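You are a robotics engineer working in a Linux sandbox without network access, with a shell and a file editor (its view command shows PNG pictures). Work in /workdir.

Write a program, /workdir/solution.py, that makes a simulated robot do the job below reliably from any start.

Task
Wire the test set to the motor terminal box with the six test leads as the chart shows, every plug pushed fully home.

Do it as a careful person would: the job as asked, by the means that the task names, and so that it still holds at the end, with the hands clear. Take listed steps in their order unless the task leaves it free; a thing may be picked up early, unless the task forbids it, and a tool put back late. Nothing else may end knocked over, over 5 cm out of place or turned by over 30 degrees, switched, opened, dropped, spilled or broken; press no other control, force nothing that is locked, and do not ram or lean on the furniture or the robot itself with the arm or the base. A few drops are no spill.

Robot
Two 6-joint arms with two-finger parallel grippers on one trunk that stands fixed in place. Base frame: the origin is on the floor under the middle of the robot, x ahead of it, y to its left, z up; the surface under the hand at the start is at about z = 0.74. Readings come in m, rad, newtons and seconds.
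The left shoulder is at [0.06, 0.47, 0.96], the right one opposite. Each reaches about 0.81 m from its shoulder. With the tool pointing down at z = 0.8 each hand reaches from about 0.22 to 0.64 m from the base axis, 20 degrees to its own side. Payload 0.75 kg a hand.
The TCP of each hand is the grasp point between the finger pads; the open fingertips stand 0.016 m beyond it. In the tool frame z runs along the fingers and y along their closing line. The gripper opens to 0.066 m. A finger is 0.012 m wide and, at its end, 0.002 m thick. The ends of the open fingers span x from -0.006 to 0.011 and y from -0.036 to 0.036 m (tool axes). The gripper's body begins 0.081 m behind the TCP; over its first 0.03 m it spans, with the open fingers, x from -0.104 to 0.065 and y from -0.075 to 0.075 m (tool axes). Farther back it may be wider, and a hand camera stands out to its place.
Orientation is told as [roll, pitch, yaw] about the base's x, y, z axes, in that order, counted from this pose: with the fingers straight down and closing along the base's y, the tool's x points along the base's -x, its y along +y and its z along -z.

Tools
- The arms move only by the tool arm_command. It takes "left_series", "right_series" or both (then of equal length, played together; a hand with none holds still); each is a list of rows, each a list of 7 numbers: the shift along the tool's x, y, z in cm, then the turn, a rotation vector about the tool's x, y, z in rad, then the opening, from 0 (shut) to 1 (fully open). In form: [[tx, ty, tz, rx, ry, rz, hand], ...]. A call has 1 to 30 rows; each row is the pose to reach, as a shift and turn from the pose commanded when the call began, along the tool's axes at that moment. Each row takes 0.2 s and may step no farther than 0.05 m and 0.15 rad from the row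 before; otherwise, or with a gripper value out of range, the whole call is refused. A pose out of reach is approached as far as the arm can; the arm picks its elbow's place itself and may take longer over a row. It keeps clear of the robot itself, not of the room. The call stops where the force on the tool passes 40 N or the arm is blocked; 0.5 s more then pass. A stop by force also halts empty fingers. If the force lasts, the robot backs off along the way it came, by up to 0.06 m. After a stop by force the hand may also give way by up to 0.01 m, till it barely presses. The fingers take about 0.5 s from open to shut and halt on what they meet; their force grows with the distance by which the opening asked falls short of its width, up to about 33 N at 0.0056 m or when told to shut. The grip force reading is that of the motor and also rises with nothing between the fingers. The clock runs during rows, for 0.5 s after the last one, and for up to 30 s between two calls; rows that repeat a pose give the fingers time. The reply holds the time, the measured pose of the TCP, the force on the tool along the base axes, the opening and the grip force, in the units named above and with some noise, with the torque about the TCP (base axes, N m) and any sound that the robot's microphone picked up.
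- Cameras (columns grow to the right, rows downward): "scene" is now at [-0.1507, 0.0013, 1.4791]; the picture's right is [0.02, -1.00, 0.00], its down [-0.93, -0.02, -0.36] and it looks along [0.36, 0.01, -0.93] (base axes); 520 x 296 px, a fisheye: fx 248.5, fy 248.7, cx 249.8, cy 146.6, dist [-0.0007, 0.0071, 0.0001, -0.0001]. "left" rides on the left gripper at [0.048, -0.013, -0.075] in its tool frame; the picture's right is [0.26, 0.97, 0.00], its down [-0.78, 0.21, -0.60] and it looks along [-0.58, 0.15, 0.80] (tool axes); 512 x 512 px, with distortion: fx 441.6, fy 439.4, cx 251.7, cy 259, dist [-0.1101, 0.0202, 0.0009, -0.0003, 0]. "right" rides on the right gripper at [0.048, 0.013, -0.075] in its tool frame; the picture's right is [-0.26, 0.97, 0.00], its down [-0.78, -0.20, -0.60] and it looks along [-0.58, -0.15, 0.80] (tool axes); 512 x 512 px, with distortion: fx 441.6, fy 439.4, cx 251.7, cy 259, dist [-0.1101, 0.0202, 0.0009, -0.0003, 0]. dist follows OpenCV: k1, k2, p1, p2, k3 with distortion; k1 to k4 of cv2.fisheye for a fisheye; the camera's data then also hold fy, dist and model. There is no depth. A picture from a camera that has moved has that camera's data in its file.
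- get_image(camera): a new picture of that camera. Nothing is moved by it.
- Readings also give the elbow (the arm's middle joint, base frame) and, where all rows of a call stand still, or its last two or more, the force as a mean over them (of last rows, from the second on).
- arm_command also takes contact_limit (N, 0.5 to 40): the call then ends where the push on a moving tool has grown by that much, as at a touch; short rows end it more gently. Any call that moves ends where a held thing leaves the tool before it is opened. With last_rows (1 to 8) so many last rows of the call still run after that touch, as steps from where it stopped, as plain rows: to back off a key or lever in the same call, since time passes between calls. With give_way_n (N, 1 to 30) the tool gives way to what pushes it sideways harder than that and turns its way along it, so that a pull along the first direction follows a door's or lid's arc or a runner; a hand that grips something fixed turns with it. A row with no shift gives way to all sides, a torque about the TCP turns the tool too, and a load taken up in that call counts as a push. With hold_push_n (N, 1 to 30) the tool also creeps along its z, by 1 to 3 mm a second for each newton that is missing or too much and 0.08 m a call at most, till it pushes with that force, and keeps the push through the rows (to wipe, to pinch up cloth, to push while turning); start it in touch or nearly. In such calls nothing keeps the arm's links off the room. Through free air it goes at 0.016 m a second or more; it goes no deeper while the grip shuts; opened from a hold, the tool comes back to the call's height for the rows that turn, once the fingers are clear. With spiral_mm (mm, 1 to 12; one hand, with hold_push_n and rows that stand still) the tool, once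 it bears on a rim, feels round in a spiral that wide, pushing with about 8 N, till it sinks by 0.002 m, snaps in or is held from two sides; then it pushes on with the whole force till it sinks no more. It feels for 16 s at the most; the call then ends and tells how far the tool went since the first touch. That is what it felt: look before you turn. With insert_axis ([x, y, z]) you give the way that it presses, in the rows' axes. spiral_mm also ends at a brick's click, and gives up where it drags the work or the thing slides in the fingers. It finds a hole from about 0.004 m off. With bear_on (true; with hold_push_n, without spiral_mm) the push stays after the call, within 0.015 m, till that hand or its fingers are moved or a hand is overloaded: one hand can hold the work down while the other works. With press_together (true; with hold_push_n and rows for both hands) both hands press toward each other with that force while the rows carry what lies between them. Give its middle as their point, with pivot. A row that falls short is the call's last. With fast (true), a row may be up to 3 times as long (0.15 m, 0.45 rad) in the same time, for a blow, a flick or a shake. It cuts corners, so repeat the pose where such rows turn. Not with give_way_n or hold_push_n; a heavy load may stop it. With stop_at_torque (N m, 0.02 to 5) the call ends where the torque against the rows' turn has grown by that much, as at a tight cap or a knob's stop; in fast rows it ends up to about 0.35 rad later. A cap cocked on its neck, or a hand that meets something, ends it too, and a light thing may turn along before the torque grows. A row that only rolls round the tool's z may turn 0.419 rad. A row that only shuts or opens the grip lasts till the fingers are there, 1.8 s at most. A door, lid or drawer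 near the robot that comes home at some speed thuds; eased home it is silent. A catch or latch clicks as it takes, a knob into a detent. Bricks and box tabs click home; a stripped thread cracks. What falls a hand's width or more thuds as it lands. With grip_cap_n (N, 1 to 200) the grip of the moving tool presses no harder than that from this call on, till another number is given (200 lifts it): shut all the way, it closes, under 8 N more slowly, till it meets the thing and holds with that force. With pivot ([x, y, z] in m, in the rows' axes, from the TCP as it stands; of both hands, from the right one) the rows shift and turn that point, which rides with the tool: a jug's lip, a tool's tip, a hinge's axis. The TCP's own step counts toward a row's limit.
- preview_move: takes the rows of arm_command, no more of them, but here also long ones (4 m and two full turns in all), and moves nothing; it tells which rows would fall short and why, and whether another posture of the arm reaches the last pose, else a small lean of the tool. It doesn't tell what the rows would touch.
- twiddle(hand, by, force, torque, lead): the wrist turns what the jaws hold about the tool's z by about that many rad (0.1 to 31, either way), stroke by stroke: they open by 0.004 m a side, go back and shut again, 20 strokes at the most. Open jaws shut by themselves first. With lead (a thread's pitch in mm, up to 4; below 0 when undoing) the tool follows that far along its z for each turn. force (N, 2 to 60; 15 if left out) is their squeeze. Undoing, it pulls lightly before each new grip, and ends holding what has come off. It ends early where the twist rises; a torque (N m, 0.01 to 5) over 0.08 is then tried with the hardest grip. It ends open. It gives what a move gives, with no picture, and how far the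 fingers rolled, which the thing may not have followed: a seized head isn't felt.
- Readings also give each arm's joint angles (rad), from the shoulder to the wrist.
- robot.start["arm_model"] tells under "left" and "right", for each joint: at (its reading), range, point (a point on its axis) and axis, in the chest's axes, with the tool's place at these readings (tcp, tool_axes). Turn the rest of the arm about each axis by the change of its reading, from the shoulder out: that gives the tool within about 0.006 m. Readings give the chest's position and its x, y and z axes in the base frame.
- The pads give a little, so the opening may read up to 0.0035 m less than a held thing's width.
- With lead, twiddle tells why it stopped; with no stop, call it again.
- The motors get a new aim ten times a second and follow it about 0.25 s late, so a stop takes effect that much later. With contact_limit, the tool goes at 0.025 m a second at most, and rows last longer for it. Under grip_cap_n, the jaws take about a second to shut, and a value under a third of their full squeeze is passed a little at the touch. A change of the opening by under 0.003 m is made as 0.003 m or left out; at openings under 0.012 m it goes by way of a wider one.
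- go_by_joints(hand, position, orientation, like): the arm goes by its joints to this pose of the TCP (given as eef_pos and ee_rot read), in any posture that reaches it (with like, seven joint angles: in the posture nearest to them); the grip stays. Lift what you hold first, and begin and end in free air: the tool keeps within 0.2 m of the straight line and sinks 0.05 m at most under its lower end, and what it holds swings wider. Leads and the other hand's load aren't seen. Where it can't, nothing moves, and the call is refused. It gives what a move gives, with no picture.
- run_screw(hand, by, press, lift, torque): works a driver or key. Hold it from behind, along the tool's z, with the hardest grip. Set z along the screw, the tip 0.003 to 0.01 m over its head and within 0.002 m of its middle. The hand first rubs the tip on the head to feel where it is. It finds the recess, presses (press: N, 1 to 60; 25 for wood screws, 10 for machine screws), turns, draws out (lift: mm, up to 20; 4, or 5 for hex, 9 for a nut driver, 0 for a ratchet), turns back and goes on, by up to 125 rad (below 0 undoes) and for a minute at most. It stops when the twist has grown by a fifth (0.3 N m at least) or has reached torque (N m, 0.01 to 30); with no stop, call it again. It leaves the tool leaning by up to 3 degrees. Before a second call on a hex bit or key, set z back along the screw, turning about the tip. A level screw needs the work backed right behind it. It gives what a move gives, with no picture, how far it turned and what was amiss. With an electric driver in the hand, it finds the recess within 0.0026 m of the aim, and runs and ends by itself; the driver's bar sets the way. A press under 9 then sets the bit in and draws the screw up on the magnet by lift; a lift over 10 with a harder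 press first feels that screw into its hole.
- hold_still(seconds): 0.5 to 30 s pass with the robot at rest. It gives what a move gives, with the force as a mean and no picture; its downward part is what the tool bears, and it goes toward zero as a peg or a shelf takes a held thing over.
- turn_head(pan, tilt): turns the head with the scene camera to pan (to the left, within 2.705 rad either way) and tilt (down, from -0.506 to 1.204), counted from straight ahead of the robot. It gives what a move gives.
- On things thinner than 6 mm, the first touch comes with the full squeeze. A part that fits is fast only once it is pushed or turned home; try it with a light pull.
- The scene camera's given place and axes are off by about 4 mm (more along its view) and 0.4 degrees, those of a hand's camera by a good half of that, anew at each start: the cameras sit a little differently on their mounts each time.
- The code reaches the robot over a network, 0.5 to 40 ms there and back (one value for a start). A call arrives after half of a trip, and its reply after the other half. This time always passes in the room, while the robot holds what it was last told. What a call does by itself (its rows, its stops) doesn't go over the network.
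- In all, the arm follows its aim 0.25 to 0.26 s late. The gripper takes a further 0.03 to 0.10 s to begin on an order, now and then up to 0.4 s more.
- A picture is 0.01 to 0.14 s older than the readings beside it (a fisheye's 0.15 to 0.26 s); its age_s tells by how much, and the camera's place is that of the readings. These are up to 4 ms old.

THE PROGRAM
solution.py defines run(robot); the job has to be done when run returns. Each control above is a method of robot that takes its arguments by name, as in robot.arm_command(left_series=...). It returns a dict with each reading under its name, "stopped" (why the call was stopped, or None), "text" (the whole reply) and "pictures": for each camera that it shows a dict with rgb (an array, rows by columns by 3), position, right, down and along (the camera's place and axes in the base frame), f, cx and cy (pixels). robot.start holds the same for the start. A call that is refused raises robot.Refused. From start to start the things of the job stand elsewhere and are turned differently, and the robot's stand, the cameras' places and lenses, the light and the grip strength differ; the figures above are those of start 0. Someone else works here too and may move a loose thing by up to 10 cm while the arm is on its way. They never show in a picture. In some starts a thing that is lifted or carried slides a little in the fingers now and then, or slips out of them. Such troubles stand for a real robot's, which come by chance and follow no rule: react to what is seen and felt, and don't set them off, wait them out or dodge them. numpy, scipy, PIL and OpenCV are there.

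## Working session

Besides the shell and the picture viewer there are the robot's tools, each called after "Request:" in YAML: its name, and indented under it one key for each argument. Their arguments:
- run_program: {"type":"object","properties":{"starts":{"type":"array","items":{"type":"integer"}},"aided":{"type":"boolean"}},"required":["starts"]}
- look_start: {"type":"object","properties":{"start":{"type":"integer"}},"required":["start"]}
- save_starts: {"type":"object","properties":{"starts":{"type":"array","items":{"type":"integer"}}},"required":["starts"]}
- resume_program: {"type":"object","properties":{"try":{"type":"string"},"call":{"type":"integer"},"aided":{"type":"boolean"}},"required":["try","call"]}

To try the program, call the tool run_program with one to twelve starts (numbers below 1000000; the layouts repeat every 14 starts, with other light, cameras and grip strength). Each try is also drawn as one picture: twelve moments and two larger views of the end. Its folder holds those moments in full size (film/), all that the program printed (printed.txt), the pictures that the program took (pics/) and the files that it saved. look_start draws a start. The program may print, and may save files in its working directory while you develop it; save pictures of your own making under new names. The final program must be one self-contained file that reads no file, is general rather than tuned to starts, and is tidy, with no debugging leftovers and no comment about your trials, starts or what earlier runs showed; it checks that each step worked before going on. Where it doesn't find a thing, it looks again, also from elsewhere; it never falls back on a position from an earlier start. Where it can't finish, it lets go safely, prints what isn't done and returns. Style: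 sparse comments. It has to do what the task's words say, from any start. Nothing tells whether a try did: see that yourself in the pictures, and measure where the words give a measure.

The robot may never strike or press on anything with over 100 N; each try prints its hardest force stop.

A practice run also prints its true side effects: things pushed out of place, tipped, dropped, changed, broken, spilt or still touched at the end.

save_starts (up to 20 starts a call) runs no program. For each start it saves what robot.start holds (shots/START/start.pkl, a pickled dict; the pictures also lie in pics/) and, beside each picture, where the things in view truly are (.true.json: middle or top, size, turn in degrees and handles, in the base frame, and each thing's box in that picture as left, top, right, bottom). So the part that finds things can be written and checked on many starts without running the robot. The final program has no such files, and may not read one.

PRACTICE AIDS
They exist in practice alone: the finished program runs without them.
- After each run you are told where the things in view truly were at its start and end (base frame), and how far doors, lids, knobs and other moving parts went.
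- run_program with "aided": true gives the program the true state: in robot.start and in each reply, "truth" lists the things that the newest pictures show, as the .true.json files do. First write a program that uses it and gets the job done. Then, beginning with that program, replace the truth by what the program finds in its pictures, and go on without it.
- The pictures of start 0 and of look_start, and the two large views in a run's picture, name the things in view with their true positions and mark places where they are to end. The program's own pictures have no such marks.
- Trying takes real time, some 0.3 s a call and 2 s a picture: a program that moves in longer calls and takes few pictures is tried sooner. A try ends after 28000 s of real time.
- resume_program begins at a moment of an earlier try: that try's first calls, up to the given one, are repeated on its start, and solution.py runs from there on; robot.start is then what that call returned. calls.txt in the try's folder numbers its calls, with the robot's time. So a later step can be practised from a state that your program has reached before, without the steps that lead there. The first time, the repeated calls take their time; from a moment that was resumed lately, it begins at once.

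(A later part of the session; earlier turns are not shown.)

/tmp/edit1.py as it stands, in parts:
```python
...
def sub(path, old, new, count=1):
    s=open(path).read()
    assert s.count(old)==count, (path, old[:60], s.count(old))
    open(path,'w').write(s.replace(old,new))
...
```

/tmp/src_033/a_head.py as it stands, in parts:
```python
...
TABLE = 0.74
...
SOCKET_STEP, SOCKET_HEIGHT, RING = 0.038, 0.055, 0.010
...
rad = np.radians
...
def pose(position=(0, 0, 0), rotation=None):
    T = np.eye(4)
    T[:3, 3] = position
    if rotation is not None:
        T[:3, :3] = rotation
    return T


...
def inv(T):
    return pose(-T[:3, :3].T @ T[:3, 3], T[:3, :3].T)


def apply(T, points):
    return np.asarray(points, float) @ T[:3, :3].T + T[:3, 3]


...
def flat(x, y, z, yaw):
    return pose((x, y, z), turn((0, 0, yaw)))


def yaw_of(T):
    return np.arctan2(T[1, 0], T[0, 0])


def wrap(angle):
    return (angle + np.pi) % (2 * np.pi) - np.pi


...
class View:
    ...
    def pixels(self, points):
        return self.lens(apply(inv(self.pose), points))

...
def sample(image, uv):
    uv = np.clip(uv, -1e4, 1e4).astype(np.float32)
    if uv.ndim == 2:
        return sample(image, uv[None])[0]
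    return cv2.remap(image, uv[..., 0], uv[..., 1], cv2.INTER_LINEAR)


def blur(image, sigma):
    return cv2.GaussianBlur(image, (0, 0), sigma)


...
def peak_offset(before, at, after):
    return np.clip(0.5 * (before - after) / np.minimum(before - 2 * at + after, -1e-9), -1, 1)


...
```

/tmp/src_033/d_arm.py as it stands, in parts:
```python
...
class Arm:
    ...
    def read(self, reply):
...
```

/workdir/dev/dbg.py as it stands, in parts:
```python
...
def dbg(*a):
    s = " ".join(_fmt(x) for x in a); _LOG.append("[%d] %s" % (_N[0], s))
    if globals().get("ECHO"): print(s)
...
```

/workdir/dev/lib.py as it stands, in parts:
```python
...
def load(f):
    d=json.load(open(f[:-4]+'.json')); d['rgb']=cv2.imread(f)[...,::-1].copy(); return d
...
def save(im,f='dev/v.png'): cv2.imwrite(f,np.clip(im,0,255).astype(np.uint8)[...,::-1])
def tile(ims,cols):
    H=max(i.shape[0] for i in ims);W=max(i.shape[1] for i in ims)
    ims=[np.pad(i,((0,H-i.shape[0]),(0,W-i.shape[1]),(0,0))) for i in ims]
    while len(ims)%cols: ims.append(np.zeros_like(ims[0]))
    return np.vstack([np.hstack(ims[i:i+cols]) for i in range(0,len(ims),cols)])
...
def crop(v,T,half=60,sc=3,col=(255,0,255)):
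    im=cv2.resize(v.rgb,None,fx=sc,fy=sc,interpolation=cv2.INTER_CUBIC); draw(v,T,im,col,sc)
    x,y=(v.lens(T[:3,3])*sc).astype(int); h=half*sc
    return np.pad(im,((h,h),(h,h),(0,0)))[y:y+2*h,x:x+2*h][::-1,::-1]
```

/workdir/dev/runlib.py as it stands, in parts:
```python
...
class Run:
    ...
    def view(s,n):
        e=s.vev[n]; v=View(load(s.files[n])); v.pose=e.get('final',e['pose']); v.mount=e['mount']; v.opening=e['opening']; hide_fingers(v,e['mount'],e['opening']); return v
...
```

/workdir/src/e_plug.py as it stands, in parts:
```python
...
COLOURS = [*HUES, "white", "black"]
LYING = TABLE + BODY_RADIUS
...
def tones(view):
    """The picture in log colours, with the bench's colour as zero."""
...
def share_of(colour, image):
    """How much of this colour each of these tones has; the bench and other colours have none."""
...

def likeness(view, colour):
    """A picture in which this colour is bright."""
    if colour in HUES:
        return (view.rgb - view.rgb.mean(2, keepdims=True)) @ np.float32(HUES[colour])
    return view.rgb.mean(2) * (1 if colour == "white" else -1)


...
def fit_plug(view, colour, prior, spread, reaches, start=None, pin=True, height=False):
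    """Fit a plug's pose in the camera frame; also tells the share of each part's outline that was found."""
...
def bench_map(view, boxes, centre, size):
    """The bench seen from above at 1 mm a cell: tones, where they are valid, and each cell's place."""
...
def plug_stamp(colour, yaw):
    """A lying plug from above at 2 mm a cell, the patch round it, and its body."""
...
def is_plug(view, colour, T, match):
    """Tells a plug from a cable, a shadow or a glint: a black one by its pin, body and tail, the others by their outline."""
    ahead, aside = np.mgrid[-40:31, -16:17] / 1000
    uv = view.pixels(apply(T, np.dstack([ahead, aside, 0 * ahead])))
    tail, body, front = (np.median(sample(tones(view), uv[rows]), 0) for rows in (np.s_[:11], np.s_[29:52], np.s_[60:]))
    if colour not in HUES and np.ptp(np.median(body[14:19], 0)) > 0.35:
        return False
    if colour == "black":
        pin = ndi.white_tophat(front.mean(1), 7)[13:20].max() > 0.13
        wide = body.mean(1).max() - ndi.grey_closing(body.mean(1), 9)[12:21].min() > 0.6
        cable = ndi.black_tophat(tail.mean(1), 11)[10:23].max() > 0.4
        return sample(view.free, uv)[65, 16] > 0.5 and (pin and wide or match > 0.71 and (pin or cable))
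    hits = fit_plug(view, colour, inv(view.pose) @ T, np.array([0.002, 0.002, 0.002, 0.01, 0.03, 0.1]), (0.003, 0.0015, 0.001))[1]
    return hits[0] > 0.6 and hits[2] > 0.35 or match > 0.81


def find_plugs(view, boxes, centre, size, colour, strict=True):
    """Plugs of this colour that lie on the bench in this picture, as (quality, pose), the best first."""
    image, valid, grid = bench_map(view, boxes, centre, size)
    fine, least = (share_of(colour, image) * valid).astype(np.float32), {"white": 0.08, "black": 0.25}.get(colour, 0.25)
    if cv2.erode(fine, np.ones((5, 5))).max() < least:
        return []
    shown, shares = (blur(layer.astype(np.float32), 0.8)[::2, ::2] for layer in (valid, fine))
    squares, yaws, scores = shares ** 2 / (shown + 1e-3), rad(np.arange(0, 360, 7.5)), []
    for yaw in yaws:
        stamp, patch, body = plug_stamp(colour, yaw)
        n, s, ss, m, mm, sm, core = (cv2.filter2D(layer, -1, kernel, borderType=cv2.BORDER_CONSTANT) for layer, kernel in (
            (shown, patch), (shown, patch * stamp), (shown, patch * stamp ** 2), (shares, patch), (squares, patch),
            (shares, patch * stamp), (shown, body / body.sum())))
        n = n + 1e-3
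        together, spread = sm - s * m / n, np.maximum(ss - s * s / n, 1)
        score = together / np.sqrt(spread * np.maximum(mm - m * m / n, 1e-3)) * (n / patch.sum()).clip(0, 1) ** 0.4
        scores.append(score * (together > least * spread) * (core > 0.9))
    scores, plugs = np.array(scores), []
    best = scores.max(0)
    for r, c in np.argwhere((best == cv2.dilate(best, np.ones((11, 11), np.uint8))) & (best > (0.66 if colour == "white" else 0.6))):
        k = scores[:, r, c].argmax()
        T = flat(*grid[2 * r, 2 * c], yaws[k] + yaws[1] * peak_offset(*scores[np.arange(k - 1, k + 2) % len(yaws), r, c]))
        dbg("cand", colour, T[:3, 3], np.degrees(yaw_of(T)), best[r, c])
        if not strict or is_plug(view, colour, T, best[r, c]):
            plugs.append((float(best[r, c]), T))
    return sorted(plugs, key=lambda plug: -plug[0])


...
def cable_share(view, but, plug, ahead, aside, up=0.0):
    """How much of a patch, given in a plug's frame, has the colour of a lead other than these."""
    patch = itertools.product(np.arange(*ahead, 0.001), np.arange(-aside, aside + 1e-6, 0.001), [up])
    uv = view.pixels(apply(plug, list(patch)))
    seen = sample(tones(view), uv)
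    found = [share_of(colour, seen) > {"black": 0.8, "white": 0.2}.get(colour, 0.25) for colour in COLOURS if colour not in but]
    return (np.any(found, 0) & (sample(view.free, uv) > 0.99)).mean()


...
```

View /workdir/dev/v.png

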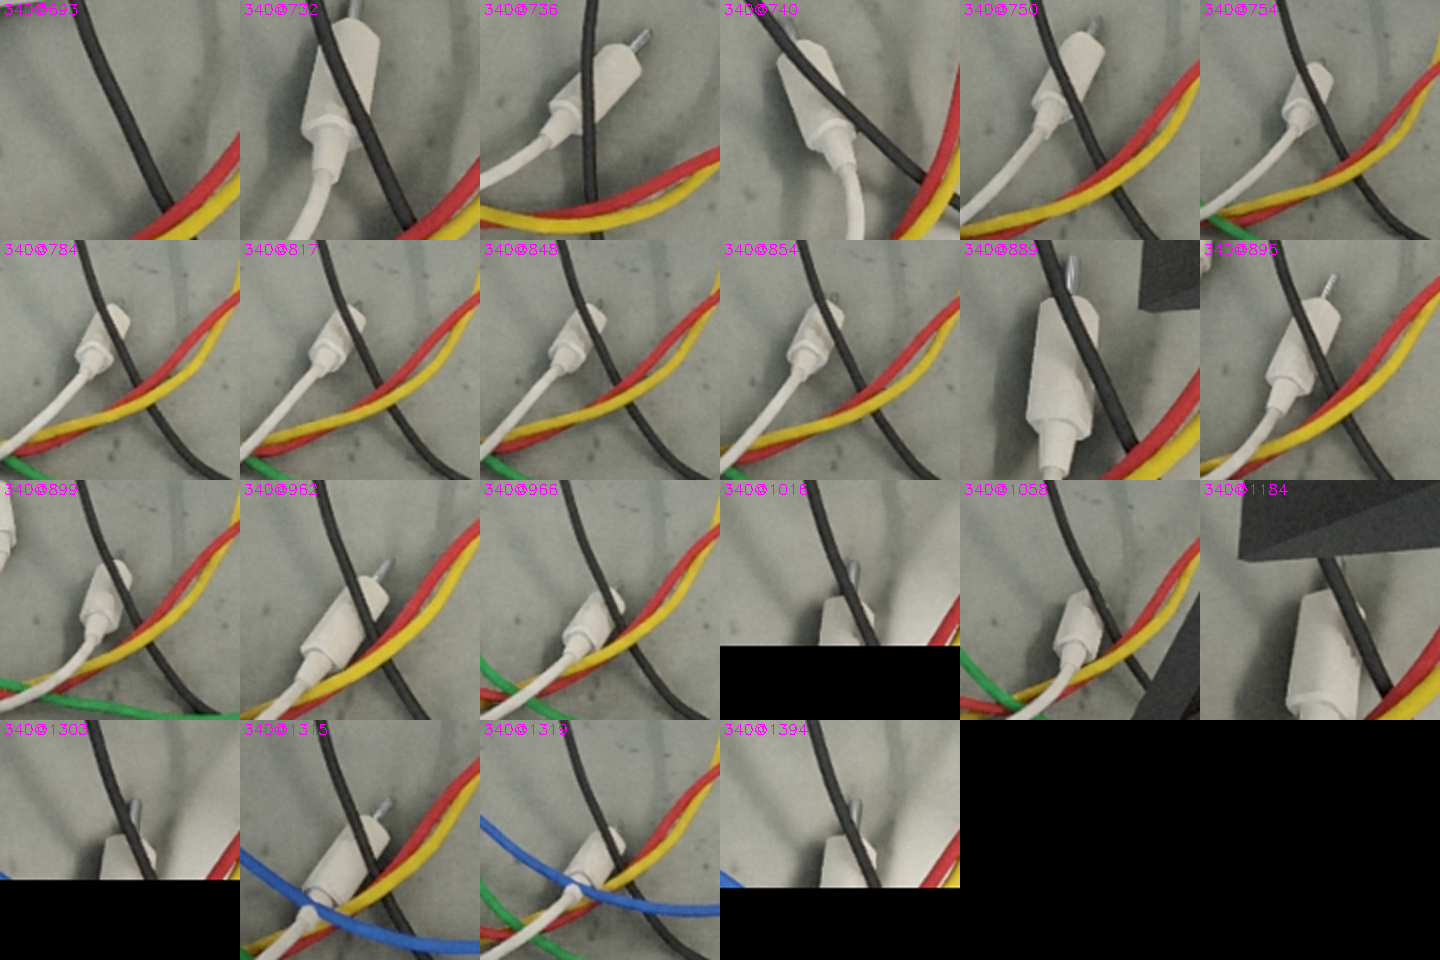

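```bash
cd /workdir; cat > /tmp/fp_new.py <<'EOF'
def on_lead(image, but):
    return np.any([share_of(colour, image) > {"black": 0.8, "white": 0.2}.get(colour, 0.25) for colour in COLOURS if colour not in but], 0)

def find_new(view, boxes, centre, size, colour, strict=True):
    image, valid, grid = bench_map(view, boxes, centre, size)
    clear = valid & ~ndi.binary_dilation(on_lead(image, [colour, "white"]) & valid, iterations=1)
    fine, least = (share_of(colour, image) * clear).astype(np.float32), {"white": 0.08, "black": 0.25}.get(colour, 0.25)
    if cv2.erode(fine, np.ones((5, 5))).max() < least:
        return []
    inside, shown, shares = (blur(layer.astype(np.float32), 0.8)[::2, ::2] for layer in (valid, clear, fine))
    squares, yaws, scores = shares ** 2 / (shown + 1e-3), rad(np.arange(0, 360, 7.5)), []
    for yaw in yaws:
        stamp, patch, body = plug_stamp(colour, yaw)
        n, s, ss, m, mm, sm, core, bare, whole = (cv2.filter2D(layer, -1, kernel, borderType=cv2.BORDER_CONSTANT) for layer, kernel in (
            (shown, patch), (shown, patch * stamp), (shown, patch * stamp ** 2), (shares, patch), (squares, patch),
            (shares, patch * stamp), (inside, body / body.sum()), (shown, body / body.sum()), (inside, patch)))
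        n = n + 1e-3
        together, spread = sm - s * m / n, np.maximum(ss - s * s / n, 1)
        score = together / np.sqrt(spread * np.maximum(mm - m * m / n, 1e-3)) * (whole / patch.sum()).clip(0, 1) ** 0.4 * bare.clip(0, 1) ** 0.15
        scores.append(score * (together > least * spread) * (core > 0.9) * (bare > 0.45))
    scores, plugs = np.array(scores), []
    best = scores.max(0)
    for r, c in np.argwhere((best == cv2.dilate(best, np.ones((11, 11), np.uint8))) & (best > 0.5)):
        k = scores[:, r, c].argmax()
        T = flat(*grid[2 * r, 2 * c], yaws[k] + yaws[1] * peak_offset(*scores[np.arange(k - 1, k + 2) % len(yaws), r, c]))
        plugs.append((float(best[r, c]), T))
    return sorted(plugs, key=lambda plug: -plug[0])
EOF
cat > dev/t65.py <<'EOF'
exec(open('/workdir/dev/runlib.py').read())
exec(open('/tmp/fp_new.py').read())
import re
def boxes_of(R):
    for l in open(R.dir+'/log.txt'):
        if '] panels' in l:
            x=np.array(re.findall(r'\[([^\[\]]*)\]',l)[2].split(),float).reshape(2,3)
            return [flat(a,b,TABLE+SOCKET_HEIGHT,c) for a,b,c in x]
R=Run('034_start340'); B=boxes_of(R); print([b[:3,3] for b in B])
for n in (732,736,740,750,754,784,854,889,895,899,962,966,1058,1315,1319):
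    v=R.view(n); 
    old=find_plugs(v,B,(0.415,0.115),0.16,'white',False)
    new=find_new(v,B,(0.415,0.115),0.16,'white')
    def h(T): return fit_plug(v,'white',inv(v.pose)@T,np.array([0.002, 0.002, 0.002, 0.01, 0.03, 0.1]), (0.003, 0.0015, 0.001))[1].round(2).tolist()
    print(n,[round(q,2) for q,_ in old],[(round(q,2),(T[:2,3]*1e3).round().tolist(),round(np.degrees(yaw_of(T))),h(T),is_plug(v,'white',T,q)) for q,T in new[:2]])
EOF
python dev/t65.py
```

```text
[array([0.5352, 0.2311, 0.795 ]), array([ 0.5401, -0.0329,  0.795 ])]
732 [] [(0.69, [423.0, 119.0], -16, [0.15, 0.48, 0.72], False), (0.53, [471.0, 67.0], 154, [0.18, 0.24, 0.28], False)]
736 [] [(0.73, [425.0, 119.0], -21, [0.27, 0.45, 0.77], False), (0.61, [471.0, 73.0], 176, [0.38, 0.05, 0.4], False)]
740 [] [(0.65, [341.0, 85.0], 88, [0.35, 0.0, 0.13], False), (0.63, [423.0, 117.0], -14, [0.52, 0.39, 0.73], False)]
750 [] [(0.7, [431.0, 119.0], -21, [0.62, 0.28, 0.69], np.True_), (0.66, [477.0, 75.0], 176, [0.34, 0.18, 0.29], False)]
754 [] [(0.66, [431.0, 117.0], -22, [0.4, 0.0, 0.43], False), (0.57, [379.0, 147.0], 142, [0.12, 0.61, 0.33], False)]
784 [] [(0.64, [427.0, 119.0], -28, [0.55, 0.2, 0.42], False), (0.58, [377.0, 151.0], 142, [0.12, 0.28, 0.32], False)]
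854 [] [(0.67, [425.0, 121.0], -29, [0.53, 0.08, 0.4], False), (0.57, [469.0, 69.0], 154, [0.13, 0.23, 0.1], False)]
889 [0.76, 0.66] [(0.77, [463.0, 165.0], 7, [1.0, 0.54, 0.93], np.True_), (0.74, [413.0, 119.0], -13, [0.54, 0.23, 0.74], False)]
895 [0.71] [(0.72, [419.0, 121.0], -15, [0.41, 0.42, 0.81], False), (0.71, [467.0, 167.0], 5, [0.94, 0.63, 0.94], np.True_)]
899 [0.76] [(0.76, [467.0, 165.0], 6, [1.0, 0.67, 0.8], np.True_), (0.68, [415.0, 119.0], -20, [0.48, 0.38, 0.83], False)]
962 [] [(0.77, [407.0, 117.0], -29, [0.62, 0.42, 0.69], np.True_), (0.6, [477.0, 77.0], 174, [0.28, 0.37, 0.0], False)]
966 [] [(0.73, [401.0, 119.0], -34, [0.65, 0.24, 0.37], np.True_), (0.57, [471.0, 75.0], -8, [0.3, 0.11, 0.22], False)]
1058 [] [(0.76, [401.0, 117.0], -29, [0.46, 0.17, 0.56], False), (0.58, [427.0, 187.0], 16, [0.19, 0.88, 0.71], False)]
1315 [] [(0.77, [407.0, 117.0], -30, [0.74, 0.47, 0.69], np.True_), (0.61, [479.0, 75.0], 171, [0.38, 0.33, 0.06], False)]
1319 [] [(0.74, [401.0, 119.0], -35, [0.72, 0.15, 0.28], False), (0.56, [471.0, 75.0], -8, [0.33, 0.33, 0.3], False)]
```

```bash
cd /workdir; cat >> /tmp/fp_new.py <<'EOF'

def without_leads(view, colour):
    tones(view)
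    view = copy.copy(view)
    view.free = view.free * ~ndi.binary_dilation(on_lead(tones(view), [colour, "white"]), iterations=2)
    return view
EOF
cat > dev/t66.py <<'EOF'
exec(open('/workdir/dev/t65.py').read().split("for n in (732")[0])
out=[]
for n in (732,736,740,750,754,784,854,889,895,899,962,966,1058,1315,1319):
    v=R.view(n); w=without_leads(v,'white')
    new=find_new(v,B,(0.415,0.115),0.16,'white')
    q,T=min(new,key=lambda p:np.linalg.norm(p[1][:2,3]-(0.415,0.118)))
    res=[]
    for vv,sp in ((v,[0.002, 0.002, 0.002, 0.01, 0.03, 0.1]),(w,[0.002, 0.002, 0.002, 0.01, 0.03, 0.1]),(w,[0.003, 0.003, 0.004, 0.2, 0.15, 0.1])):
        f=fit_plug(vv,'white',inv(v.pose)@T,np.array(sp), (0.003, 0.0015, 0.001)); res.append((f[1].round(2).tolist(),round(f[2][0],2)))
    print(n,round(q,2),*res)
    w.rgb=255*(v.rgb/255)**0.7*(0.6+0.4*w.free[...,None]); out.append(crop(w,f[0],50,2,(255,0,255)))
save(tile(out,8))
EOF
python dev/t66.py
```

```text
[array([0.5352, 0.2311, 0.795 ]), array([ 0.5401, -0.0329,  0.795 ])]
732 0.69 ([0.15, 0.48, 0.72], np.float64(1.0)) ([0.1, 0.35, 0.72], np.float64(0.64)) ([0.95, 0.62, 0.96], np.float64(0.5))
736 0.73 ([0.27, 0.45, 0.77], np.float64(1.0)) ([0.22, 0.45, 0.74], np.float64(0.73)) ([0.86, 0.75, 1.0], np.float64(0.73))
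740 0.63 ([0.52, 0.39, 0.73], np.float64(1.0)) ([0.39, 0.34, 0.64], np.float64(0.56)) ([0.92, 0.44, 0.87], np.float64(0.33))
750 0.7 ([0.62, 0.28, 0.69], np.float64(1.0)) ([0.74, 0.28, 0.69], np.float64(0.76)) ([0.78, 0.54, 1.0], np.float64(0.75))
754 0.66 ([0.4, 0.0, 0.43], np.float64(1.0)) ([0.58, 0.0, 0.62], np.float64(0.72)) ([0.62, 0.07, 0.42], np.float64(0.74))
784 0.64 ([0.55, 0.2, 0.42], np.float64(1.0)) ([0.68, 0.14, 0.43], np.float64(0.74)) ([0.91, 0.4, 0.78], np.float64(0.7))
854 0.67 ([0.53, 0.08, 0.4], np.float64(1.0)) ([0.63, 0.12, 0.6], np.float64(0.74)) ([0.78, 0.86, 1.0], np.float64(0.77))
889 0.74 ([0.54, 0.23, 0.74], np.float64(1.0)) ([0.38, 0.39, 0.69], np.float64(0.41)) ([0.52, 0.34, 0.73], np.float64(0.32))
895 0.72 ([0.41, 0.42, 0.81], np.float64(1.0)) ([0.58, 0.38, 0.78], np.float64(0.65)) ([0.91, 0.48, 0.95], np.float64(0.62))
899 0.68 ([0.48, 0.38, 0.83], np.float64(1.0)) ([0.64, 0.41, 0.8], np.float64(0.63)) ([0.9, 0.92, 0.25], np.float64(0.59))
962 0.77 ([0.62, 0.42, 0.69], np.float64(1.0)) ([0.66, 0.51, 0.78], np.float64(0.61)) ([0.72, 0.62, 0.86], np.float64(0.57))
966 0.73 ([0.65, 0.24, 0.37], np.float64(1.0)) ([0.75, 0.19, 0.0], np.float64(0.48)) ([0.64, 0.15, 0.0], np.float64(0.6))
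1058 0.76 ([0.46, 0.17, 0.56], np.float64(1.0)) ([0.66, 0.0, 0.0], np.float64(0.38)) ([0.66, 0.0, 0.0], np.float64(0.38))
1315 0.77 ([0.74, 0.47, 0.69], np.float64(1.0)) ([0.78, 0.42, 0.0], np.float64(0.5)) ([0.73, 0.37, 0.0], np.float64(0.66))
1319 0.74 ([0.72, 0.15, 0.28], np.float64(1.0)) ([0.83, 0.11, 0.0], np.float64(0.38)) ([0.83, 0.1, 0.0], np.float64(0.38))
```

View /workdir/dev/v.png

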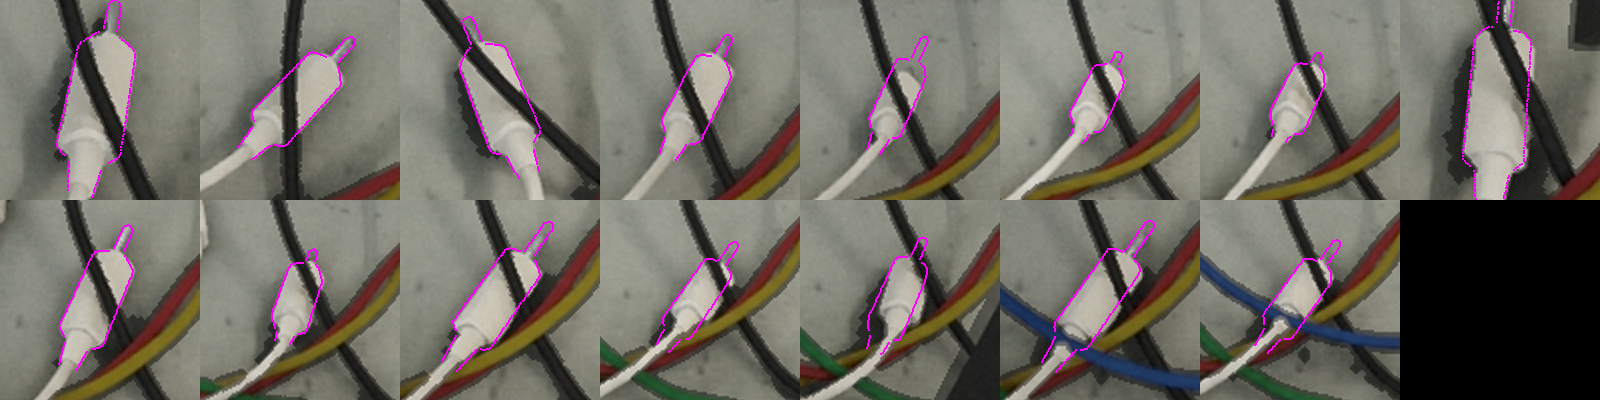

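```bash
cd /workdir; rm -rf /tmp/src_034; cp -r src /tmp/src_034; cat > /tmp/e35.py <<'EOF'
exec(open('/tmp/edit1.py').read())
P='src/e_plug.py'
sub(P,'''def likeness(view, colour):''','''def on_lead(image, but):
    """Which of these tones have the colour of a lead other than these."""
    return np.any([share_of(colour, image) > {"black": 0.8, "white": 0.2}.get(colour, 0.25) for colour in COLOURS if colour not in but], 0)


def likeness(view, colour):''')
sub(P,'''    seen = sample(tones(view), uv)
    found = [share_of(colour, seen) > {"black": 0.8, "white": 0.2}.get(colour, 0.25) for colour in COLOURS if colour not in but]
    return (np.any(found, 0) & (sample(view.free, uv) > 0.99)).mean()
''','''    return (on_lead(sample(tones(view), uv), but) & (sample(view.free, uv) > 0.99)).mean()
''')
sub(P,'''    return hits[0] > 0.6 and hits[2] > 0.35 or match > 0.81
''','''    if hits[0] > 0.6 and hits[2] > 0.35 or match > 0.81:
        return True
    bare = copy.copy(view)
    bare.free = view.free * ~ndi.binary_dilation(on_lead(tones(view), [colour, "white"]), iterations=2)
    _, hits, shown = fit_plug(bare, colour, inv(view.pose) @ T, np.array([0.003, 0.003, 0.004, 0.2, 0.15, 0.1]), (0.003, 0.0015, 0.001))
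    return hits[0] > 0.7 and hits[2] > 0.6 and shown[0] > 0.4
''')
sub(P,'''    """Plugs of this colour that lie on the bench in this picture, as (quality, pose), the best first."""
    image, valid, grid = bench_map(view, boxes, centre, size)
    fine, least = (share_of(colour, image) * valid).astype(np.float32), {"white": 0.08, "black": 0.25}.get(colour, 0.25)
''','''    """Plugs of this colour that lie on the bench, as (quality, pose), the best first. What other leads cover doesn't count."""
    image, valid, grid = bench_map(view, boxes, centre, size)
    clear = valid & ~ndi.binary_dilation(on_lead(image, [colour, "white"]) & valid)
    fine, least = (share_of(colour, image) * clear).astype(np.float32), {"white": 0.08, "black": 0.25}.get(colour, 0.25)
''')
sub(P,'''    shown, shares = (blur(layer.astype(np.float32), 0.8)[::2, ::2] for layer in (valid, fine))
''','''    inside, shown, shares = (blur(layer.astype(np.float32), 0.8)[::2, ::2] for layer in (valid, clear, fine))
''')
sub(P,'''        n, s, ss, m, mm, sm, core = (cv2.filter2D(layer, -1, kernel, borderType=cv2.BORDER_CONSTANT) for layer, kernel in (
            (shown, patch), (shown, patch * stamp), (shown, patch * stamp ** 2), (shares, patch), (squares, patch),
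            (shares, patch * stamp), (shown, body / body.sum())))
''','''        n, s, ss, m, mm, sm, whole, core, bare = (cv2.filter2D(layer, -1, kernel, borderType=cv2.BORDER_CONSTANT) for layer, kernel in (
            (shown, patch), (shown, patch * stamp), (shown, patch * stamp ** 2), (shares, patch), (squares, patch),
            (shares, patch * stamp), (inside, patch / patch.sum()), (inside, body / body.sum()), (shown, body / body.sum())))
''')
sub(P,''' * (n / patch.sum()).clip(0, 1) ** 0.4
        scores.append(score * (together > least * spread) * (core > 0.9))''',''' * whole.clip(0, 1) ** 0.4 * bare.clip(0, 1) ** 0.15
        scores.append(score * (together > least * spread) * (core > 0.9) * (bare > 0.45))''')
EOF
python /tmp/e35.py; cat > dev/t67.py <<'EOF'
exec(open('/workdir/dev/runlib.py').read())
import re,sys
OLD={}
for _f in sorted(glob.glob('/tmp/src_034/*.py'))+['dev/dbg.py']: exec(compile(open(_f).read(),_f,'exec'),OLD)
cv2.setNumThreads(1)
def boxes_of(R):
    for l in open(R.dir+'/log.txt'):
        if '] panels' in l:
            x=np.array(re.findall(r'\[([^\[\]]*)\]',l)[2].split(),float).reshape(2,3)
            return [flat(a,b,TABLE+SOCKET_HEIGHT,c) for a,b,c in x]
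def spot_of(v):
    eye=v.pose[:3,3]; tool=v.pose@inv(v.mount); ray=apply(tool,(0.004,0,0.016))-eye
    return (eye+ray*(LYING-eye[2])/ray[2])[:2]
if __name__=='__main__':
  res=[]
  for name in sys.argv[2:]:
    R=Run(name); B=boxes_of(R); last=None; same=0
    for l in open(R.dir+'/log.txt'):
        m=re.match(r'\[(\d+)\] plugs (\w+) ',l)
        if not m or int(m[1]) not in R.files: continue
        n,colour=int(m[1]),m[2]
        if last!=n: v=R.view(n); last=n
        spot=spot_of(v)
        old=OLD['find_plugs'](v,B,spot,0.36,colour); new=find_plugs(v,B,spot,0.36,colour)
        near=lambda a,bs: any(np.linalg.norm(a[1][:2,3]-b[1][:2,3])<0.006 and abs(wrap(yaw_of(a[1])-yaw_of(b[1])))<0.3 for b in bs)
        same+=sum(near(a,old) for a in new)
        for kind,ps in (('lost',[a for a in old if not near(a,new)]),('new',[a for a in new if not near(a,old)])):
            for q,T in ps:
                ahead,aside=np.mgrid[-50:51,-30:31]/1000
                uv=v.pixels(apply(T,np.dstack([ahead,aside,0*ahead])))
                res.append(dict(run=name,n=n,colour=colour,kind=kind,q=q,T=T,spot=spot,rgb=sample(v.rgb,uv)))
    print(name,same,len(res),flush=True)
    pickle.dump(res,open(sys.argv[1],'wb'))
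EOF
export OMP_NUM_THREADS=1 OPENBLAS_NUM_THREADS=1
(python dev/t67.py /tmp/da.pkl 034_start340 034_start354 034_start347 034_start349 031_start200 034_start342 034_start336 > /tmp/da.log 2>&1 &) ; python dev/t67.py /tmp/db.pkl 032_start270 033_start298 029_start209 034_start357 034_start346 028_start203 034_start344 >/tmp/db.log 2>&1; sleep 20; cat /tmp/da.log /tmp/db.log
```

```text
Still running in the background as job /tmp/bash_jobs.1000/21697dceaac0 (pid 14073).
```

```bash
cd /workdir; sleep 45; cat /tmp/da.log /tmp/db.log; cat > dev/t68.py <<'EOF'
exec(open('/workdir/dev/runlib.py').read())
import sys
res=sum((pickle.load(open(f,'rb')) for f in ('/tmp/da.pkl','/tmp/db.pkl')),[])
res=[r for r in res if r['kind']==sys.argv[1]]
print(len(res))
res.sort(key=lambda r:(r['colour'],-r['q']))
out=[]
for i,r in enumerate(res[:int(sys.argv[3])][int(sys.argv[2]):]):
    im=np.ascontiguousarray(cv2.resize(255*(r['rgb']/255)**0.7,None,fx=1.5,fy=1.5,interpolation=cv2.INTER_CUBIC)[::-1,::-1].clip(0,255).astype(np.uint8))
    cv2.putText(im,f"{r['colour'][:3]} {r['q']:.2f}",(3,12),0,0.45,(255,0,255),1); cv2.putText(im,f"{r['run'][-3:]}@{r['n']}",(3,146),0,0.45,(255,0,255),1); out.append(im)
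save(tile(out,16))
EOF
python dev/t68.py lost 0 200; cp dev/v.png dev/v2.png; python dev/t68.py new 0 144
```

```text
034_start340 79 12
034_start354 58 21
034_start347 65 22
034_start349 60 22
031_start200 58 28
034_start342 54 28
034_start336 68 29
032_start270 63 4
033_start298 67 16
029_start209 59 16
034_start357 65 16
034_start346 65 16
028_start203 72 16
034_start344 53 16
2
43
```

View /workdir/dev/v.png

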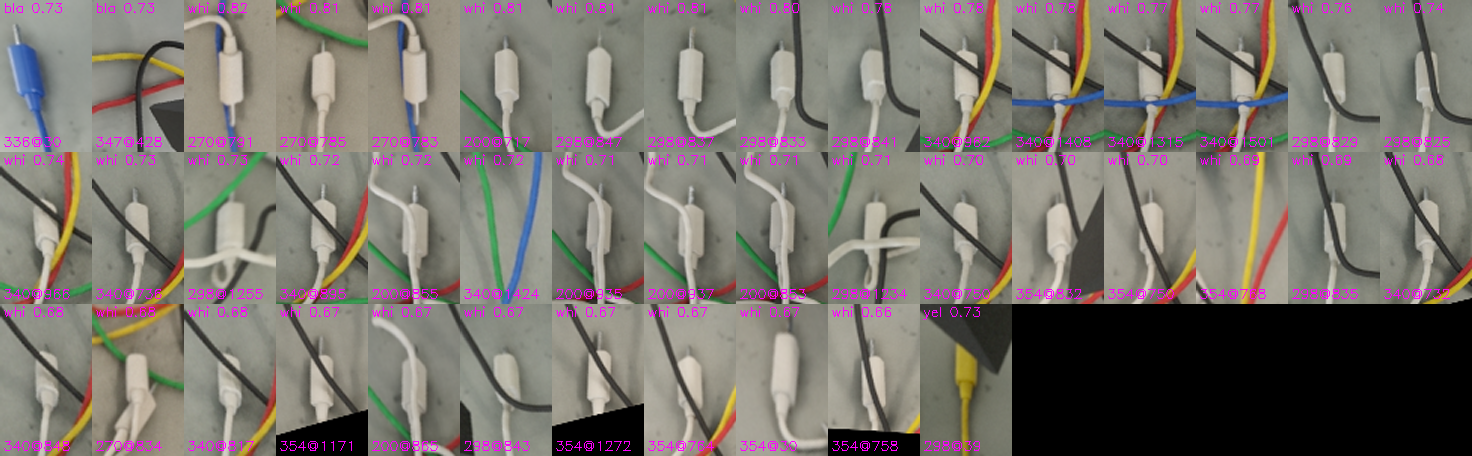

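View /workdir/dev/v2.png

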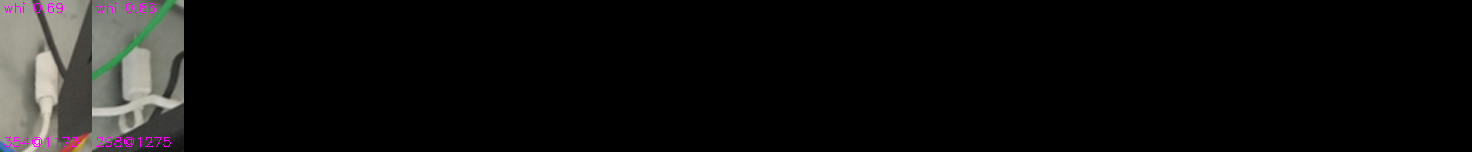

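```bash
cd /workdir; cat > dev/t69.py <<'EOF'
exec(open('/workdir/dev/runlib.py').read())
res=sum((pickle.load(open(f,'rb')) for f in ('/tmp/da.pkl','/tmp/db.pkl')),[])
Rs={}
for r in sorted(res,key=lambda r:-r['q']):
    if r['colour']!='white' or r['kind']!='new': continue
    R=Rs.setdefault(r['run'],None) or Run(r['run']); Rs[r['run']]=R; v=R.view(r['n']); T=r['T']
    ahead, aside = np.mgrid[-40:31, -16:17] / 1000
    uv = v.pixels(apply(T, np.dstack([ahead, aside, 0 * ahead]))); t=sample(tones(v),uv); s=share_of('white',t)
    body=np.median(s[29:52,12:21]); fl=np.percentile(np.r_[s[15:,:6].ravel(),s[15:,-6:].ravel()],70)
    f0=fit_plug(v,'white',inv(v.pose)@T,np.array([0.002, 0.002, 0.002, 0.01, 0.03, 0.1]), (0.003, 0.0015, 0.001))
    bare = copy.copy(v); bare.free = v.free * ~ndi.binary_dilation(on_lead(tones(v), ['white']), iterations=2)
    f=fit_plug(bare,'white',inv(v.pose)@T,np.array([0.003, 0.003, 0.004, 0.2, 0.15, 0.1]), (0.003, 0.0015, 0.001))
    print(r['run'][-3:],r['n'],'q %.2f body %.2f flank %.2f'%(r['q'],body,fl),f0[1].round(2),f[1].round(2),f[2].round(2))
EOF
python dev/t69.py
```

```text
270 791 q 0.82 body 0.36 flank -0.07 [0.62 0.37 0.09] [0.81 0.33 0.  ] [0.76 1.   0.5 ]
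270 785 q 0.81 body 0.39 flank -0.05 [0.25 0.59 0.77] [0.8  0.23 0.96] [0.76 0.81 1.  ]
270 783 q 0.81 body 0.38 flank -0.03 [0.26 0.44 0.05] [0.57 0.28 0.6 ] [0.73 1.   0.56]
200 717 q 0.81 body 0.47 flank -0.01 [0.27 0.24 0.86] [1.   0.71 1.  ] [1. 1. 1.]
298 847 q 0.81 body 0.39 flank -0.12 [0.5 0.5 1. ] [0.91 0.67 0.  ] [0.99 1.   0.  ]
298 837 q 0.81 body 0.41 flank -0.11 [0.44 0.86 0.9 ] [0.97 0.76 0.9 ] [0.89 0.95 0.67]
298 833 q 0.80 body 0.34 flank -0.05 [0.35 0.28 0.63] [0.89 0.29 0.88] [0.48 0.77 1.  ]
298 841 q 0.78 body 0.36 flank 0.02 [0.69 0.22 0.11] [0.98 0.   1.  ] [0.6 1.  1. ]
340 962 q 0.78 body 0.30 flank -0.00 [0.62 0.44 0.68] [0.83 0.62 1.  ] [0.51 1.   0.19]
340 1408 q 0.78 body 0.36 flank -0.00 [0.75 0.43 0.6 ] [0.64 0.39 0.  ] [0.62 1.   0.03]
340 1315 q 0.77 body 0.36 flank -0.00 [0.75 0.44 0.69] [0.71 0.42 0.  ] [0.67 1.   0.16]
340 1501 q 0.77 body 0.34 flank -0.00 [0.75 0.44 0.8 ] [0.77 0.59 0.  ] [0.54 1.   0.  ]
298 829 q 0.76 body 0.35 flank 0.00 [0.73 0.2  0.39] [0.96 0.25 0.92] [0.74 1.   0.5 ]
298 825 q 0.74 body 0.29 flank -0.02 [0.52 0.45 0.4 ] [1.   0.   0.77] [0.87 0.   0.88]
340 966 q 0.74 body 0.35 flank -0.00 [0.64 0.21 0.38] [0.81 0.16 0.  ] [0.45 0.97 0.17]
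340 736 q 0.73 body 0.39 flank 0.01 [0.28 0.45 0.77] [0.86 0.79 1.  ] [0.73 1.   1.  ]
298 1255 q 0.73 body 0.37 flank -0.06 [0.89 0.61 0.58] [0.82 0.83 0.76] [0.91 0.24 1.  ]
340 895 q 0.72 body 0.22 flank -0.09 [0.43 0.42 0.81] [0.91 0.5  0.95] [0.62 1.   0.88]
200 855 q 0.72 body 0.38 flank 0.07 [0.57 0.47 0.86] [0.96 0.52 0.92] [1. 1. 1.]
340 1424 q 0.72 body 0.06 flank -0.00 [0.65 0.05 0.54] [0.52 0.28 0.  ] [0.41 1.   0.55]
200 935 q 0.71 body 0.41 flank -0.00 [0.46 0.14 0.75] [0.99 0.43 0.68] [1. 1. 1.]
200 937 q 0.71 body 0.39 flank 0.06 [0.55 0.55 0.83] [0.95 0.52 0.96] [1. 1. 1.]
200 853 q 0.71 body 0.38 flank 0.00 [0.45 0.52 0.69] [0.98 0.39 0.65] [1.   1.   0.92]
298 1234 q 0.71 body 0.33 flank -0.00 [0.6  0.15 0.87] [0.81 0.33 0.83] [0.74 1.   0.44]
340 750 q 0.70 body 0.30 flank -0.06 [0.61 0.31 0.69] [0.91 0.27 0.91] [0.75 1.   1.  ]
354 832 q 0.70 body 0.31 flank -0.01 [0.22 0.39 0.67] [0.73 0.9  0.86] [0.62 1.   1.  ]
354 750 q 0.70 body 0.30 flank -0.01 [0.29 0.46 0.43] [0.99 0.66 0.82] [0.75 1.   0.5 ]
354 768 q 0.69 body -0.05 flank -0.06 [0.64 0.47 0.36] [0.64 0.   0.17] [0.52 1.   0.43]
298 835 q 0.69 body -0.21 flank -0.03 [0.65 0.17 0.44] [1.   0.25 1.  ] [0.87 0.8  0.52]
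340 732 q 0.68 body 0.25 flank -0.03 [0.16 0.46 0.72] [0.95 0.64 0.96] [0.49 0.86 1.  ]
340 848 q 0.68 body 0.27 flank -0.03 [0.67 0.33 0.31] [0.98 0.85 0.86] [0.72 1.   1.  ]
270 834 q 0.68 body 0.36 flank -0.12 [0.63 0.28 0.19] [0.77 0.7  1.  ] [0.84 1.   1.  ]
340 817 q 0.68 body 0.26 flank -0.01 [0.66 0.2  0.62] [0.88 0.93 0.8 ] [0.72 1.   0.56]
354 1171 q 0.67 body 0.27 flank -0.01 [0.41 0.26 0.9 ] [0.95 0.22 0.96] [0.76 0.8  0.8 ]
200 865 q 0.67 body 0.37 flank 0.01 [0.44 0.35 0.86] [1.   0.33 0.67] [1. 1. 1.]
298 843 q 0.67 body 0.33 flank 0.02 [0.62 0.25 0.21] [0.97 0.69 0.86] [0.74 1.   0.7 ]
354 1272 q 0.67 body 0.32 flank -0.01 [0.48 0.3  1.  ] [0.97 0.17 1.  ] [0.78 0.68 0.88]
354 764 q 0.67 body 0.24 flank -0.04 [0.4  0.18 0.26] [0.99 0.71 1.  ] [0.75 1.   0.5 ]
354 30 q 0.67 body 0.30 flank -0.09 [0.57 0.29 1.  ] [0.83 0.25 1.  ] [0.94 0.62 1.  ]
354 758 q 0.66 body 0.22 flank -0.04 [0.4  0.42 0.53] [0.92 0.55 1.  ] [0.9  0.65 0.52]
```

```bash
cd /workdir; cat > dev/t70.py <<'EOF'
exec(open('/workdir/dev/runlib.py').read())
rows=pickle.load(open('/tmp/picks.pkl','rb'))
v=sorted((round(float(np.percentile(share_of('white',r['tones'])[39:62,26:35],75)),2),r['run'],r['n']) for r in rows if r['colour']=='white')
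print(len(v),v[:12])
for run,n,xy in (('034_start340',1424,0),('034_start354',768,0),('033_start298',835,0)):
    res=sum((pickle.load(open(f,'rb')) for f in ('/tmp/da.pkl','/tmp/db.pkl')),[])
    r=[r for r in res if r['run']==run and r['n']==n][0]; vv=Run(run).view(n)
    ahead, aside = np.mgrid[-40:31, -16:17] / 1000
    s=share_of('white',sample(tones(vv),vv.pixels(apply(r['T'], np.dstack([ahead, aside, 0 * ahead])))))
    print(run,n,np.percentile(s[29:52,12:21],75))
EOF
python dev/t70.py; grep -n "def is_plug" -A 22 src/e_plug.py
```

```text
284 [(0.31, '032_start270', 1418), (0.32, '033_start298', 1141), (0.33, '030_start217', 312), (0.33, '030_start55', 188), (0.33, '031_start212', 50), (0.33, '031_start217', 369), (0.33, '032_start212', 46), (0.33, '032_start217', 350), (0.34, '031_start206', 383), (0.34, '032_start206', 379), (0.34, '032_start273', 355), (0.35, '030_start217', 332)]
034_start340 1424 0.071331695
034_start354 768 -0.040868476
033_start298 835 0.31751093
146:def is_plug(view, colour, T, match):
147-    """Tells a plug from a cable, a shadow or a glint: a black one by its pin, body and tail, the others by their outline."""
148-    ahead, aside = np.mgrid[-40:31, -16:17] / 1000
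149-    uv = view.pixels(apply(T, np.dstack([ahead, aside, 0 * ahead])))
150-    tail, body, front = (np.median(sample(tones(view), uv[rows]), 0) for rows in (np.s_[:11], np.s_[29:52], np.s_[60:]))
151-    if colour not in HUES and np.ptp(np.median(body[14:19], 0)) > 0.35:
152-        return False
153-    if colour == "black":
154-        pin = ndi.white_tophat(front.mean(1), 7)[13:20].max() > 0.13
155-        wide = body.mean(1).max() - ndi.grey_closing(body.mean(1), 9)[12:21].min() > 0.6
156-        cable = ndi.black_tophat(tail.mean(1), 11)[10:23].max() > 0.4
157-        return sample(view.free, uv)[65, 16] > 0.5 and (pin and wide or match > 0.71 and (pin or cable))
158-    hits = fit_plug(view, colour, inv(view.pose) @ T, np.array([0.002, 0.002, 0.002, 0.01, 0.03, 0.1]), (0.003, 0.0015, 0.001))[1]
159-    if hits[0] > 0.6 and hits[2] > 0.35 or match > 0.81:
160-        return True
161-    bare = copy.copy(view)
162-    bare.free = view.free * ~ndi.binary_dilation(on_lead(tones(view), [colour, "white"]), iterations=2)
163-    _, hits, shown = fit_plug(bare, colour, inv(view.pose) @ T, np.array([0.003, 0.003, 0.004, 0.2, 0.15, 0.1]), (0.003, 0.0015, 0.001))
164-    return hits[0] > 0.7 and hits[2] > 0.6 and shown[0] > 0.4
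165-
166-
167-def find_plugs(view, boxes, centre, size, colour, strict=True):
168-    """Plugs of this colour that lie on the bench, as (quality, pose), the best first. What other leads cover doesn't count."""
```

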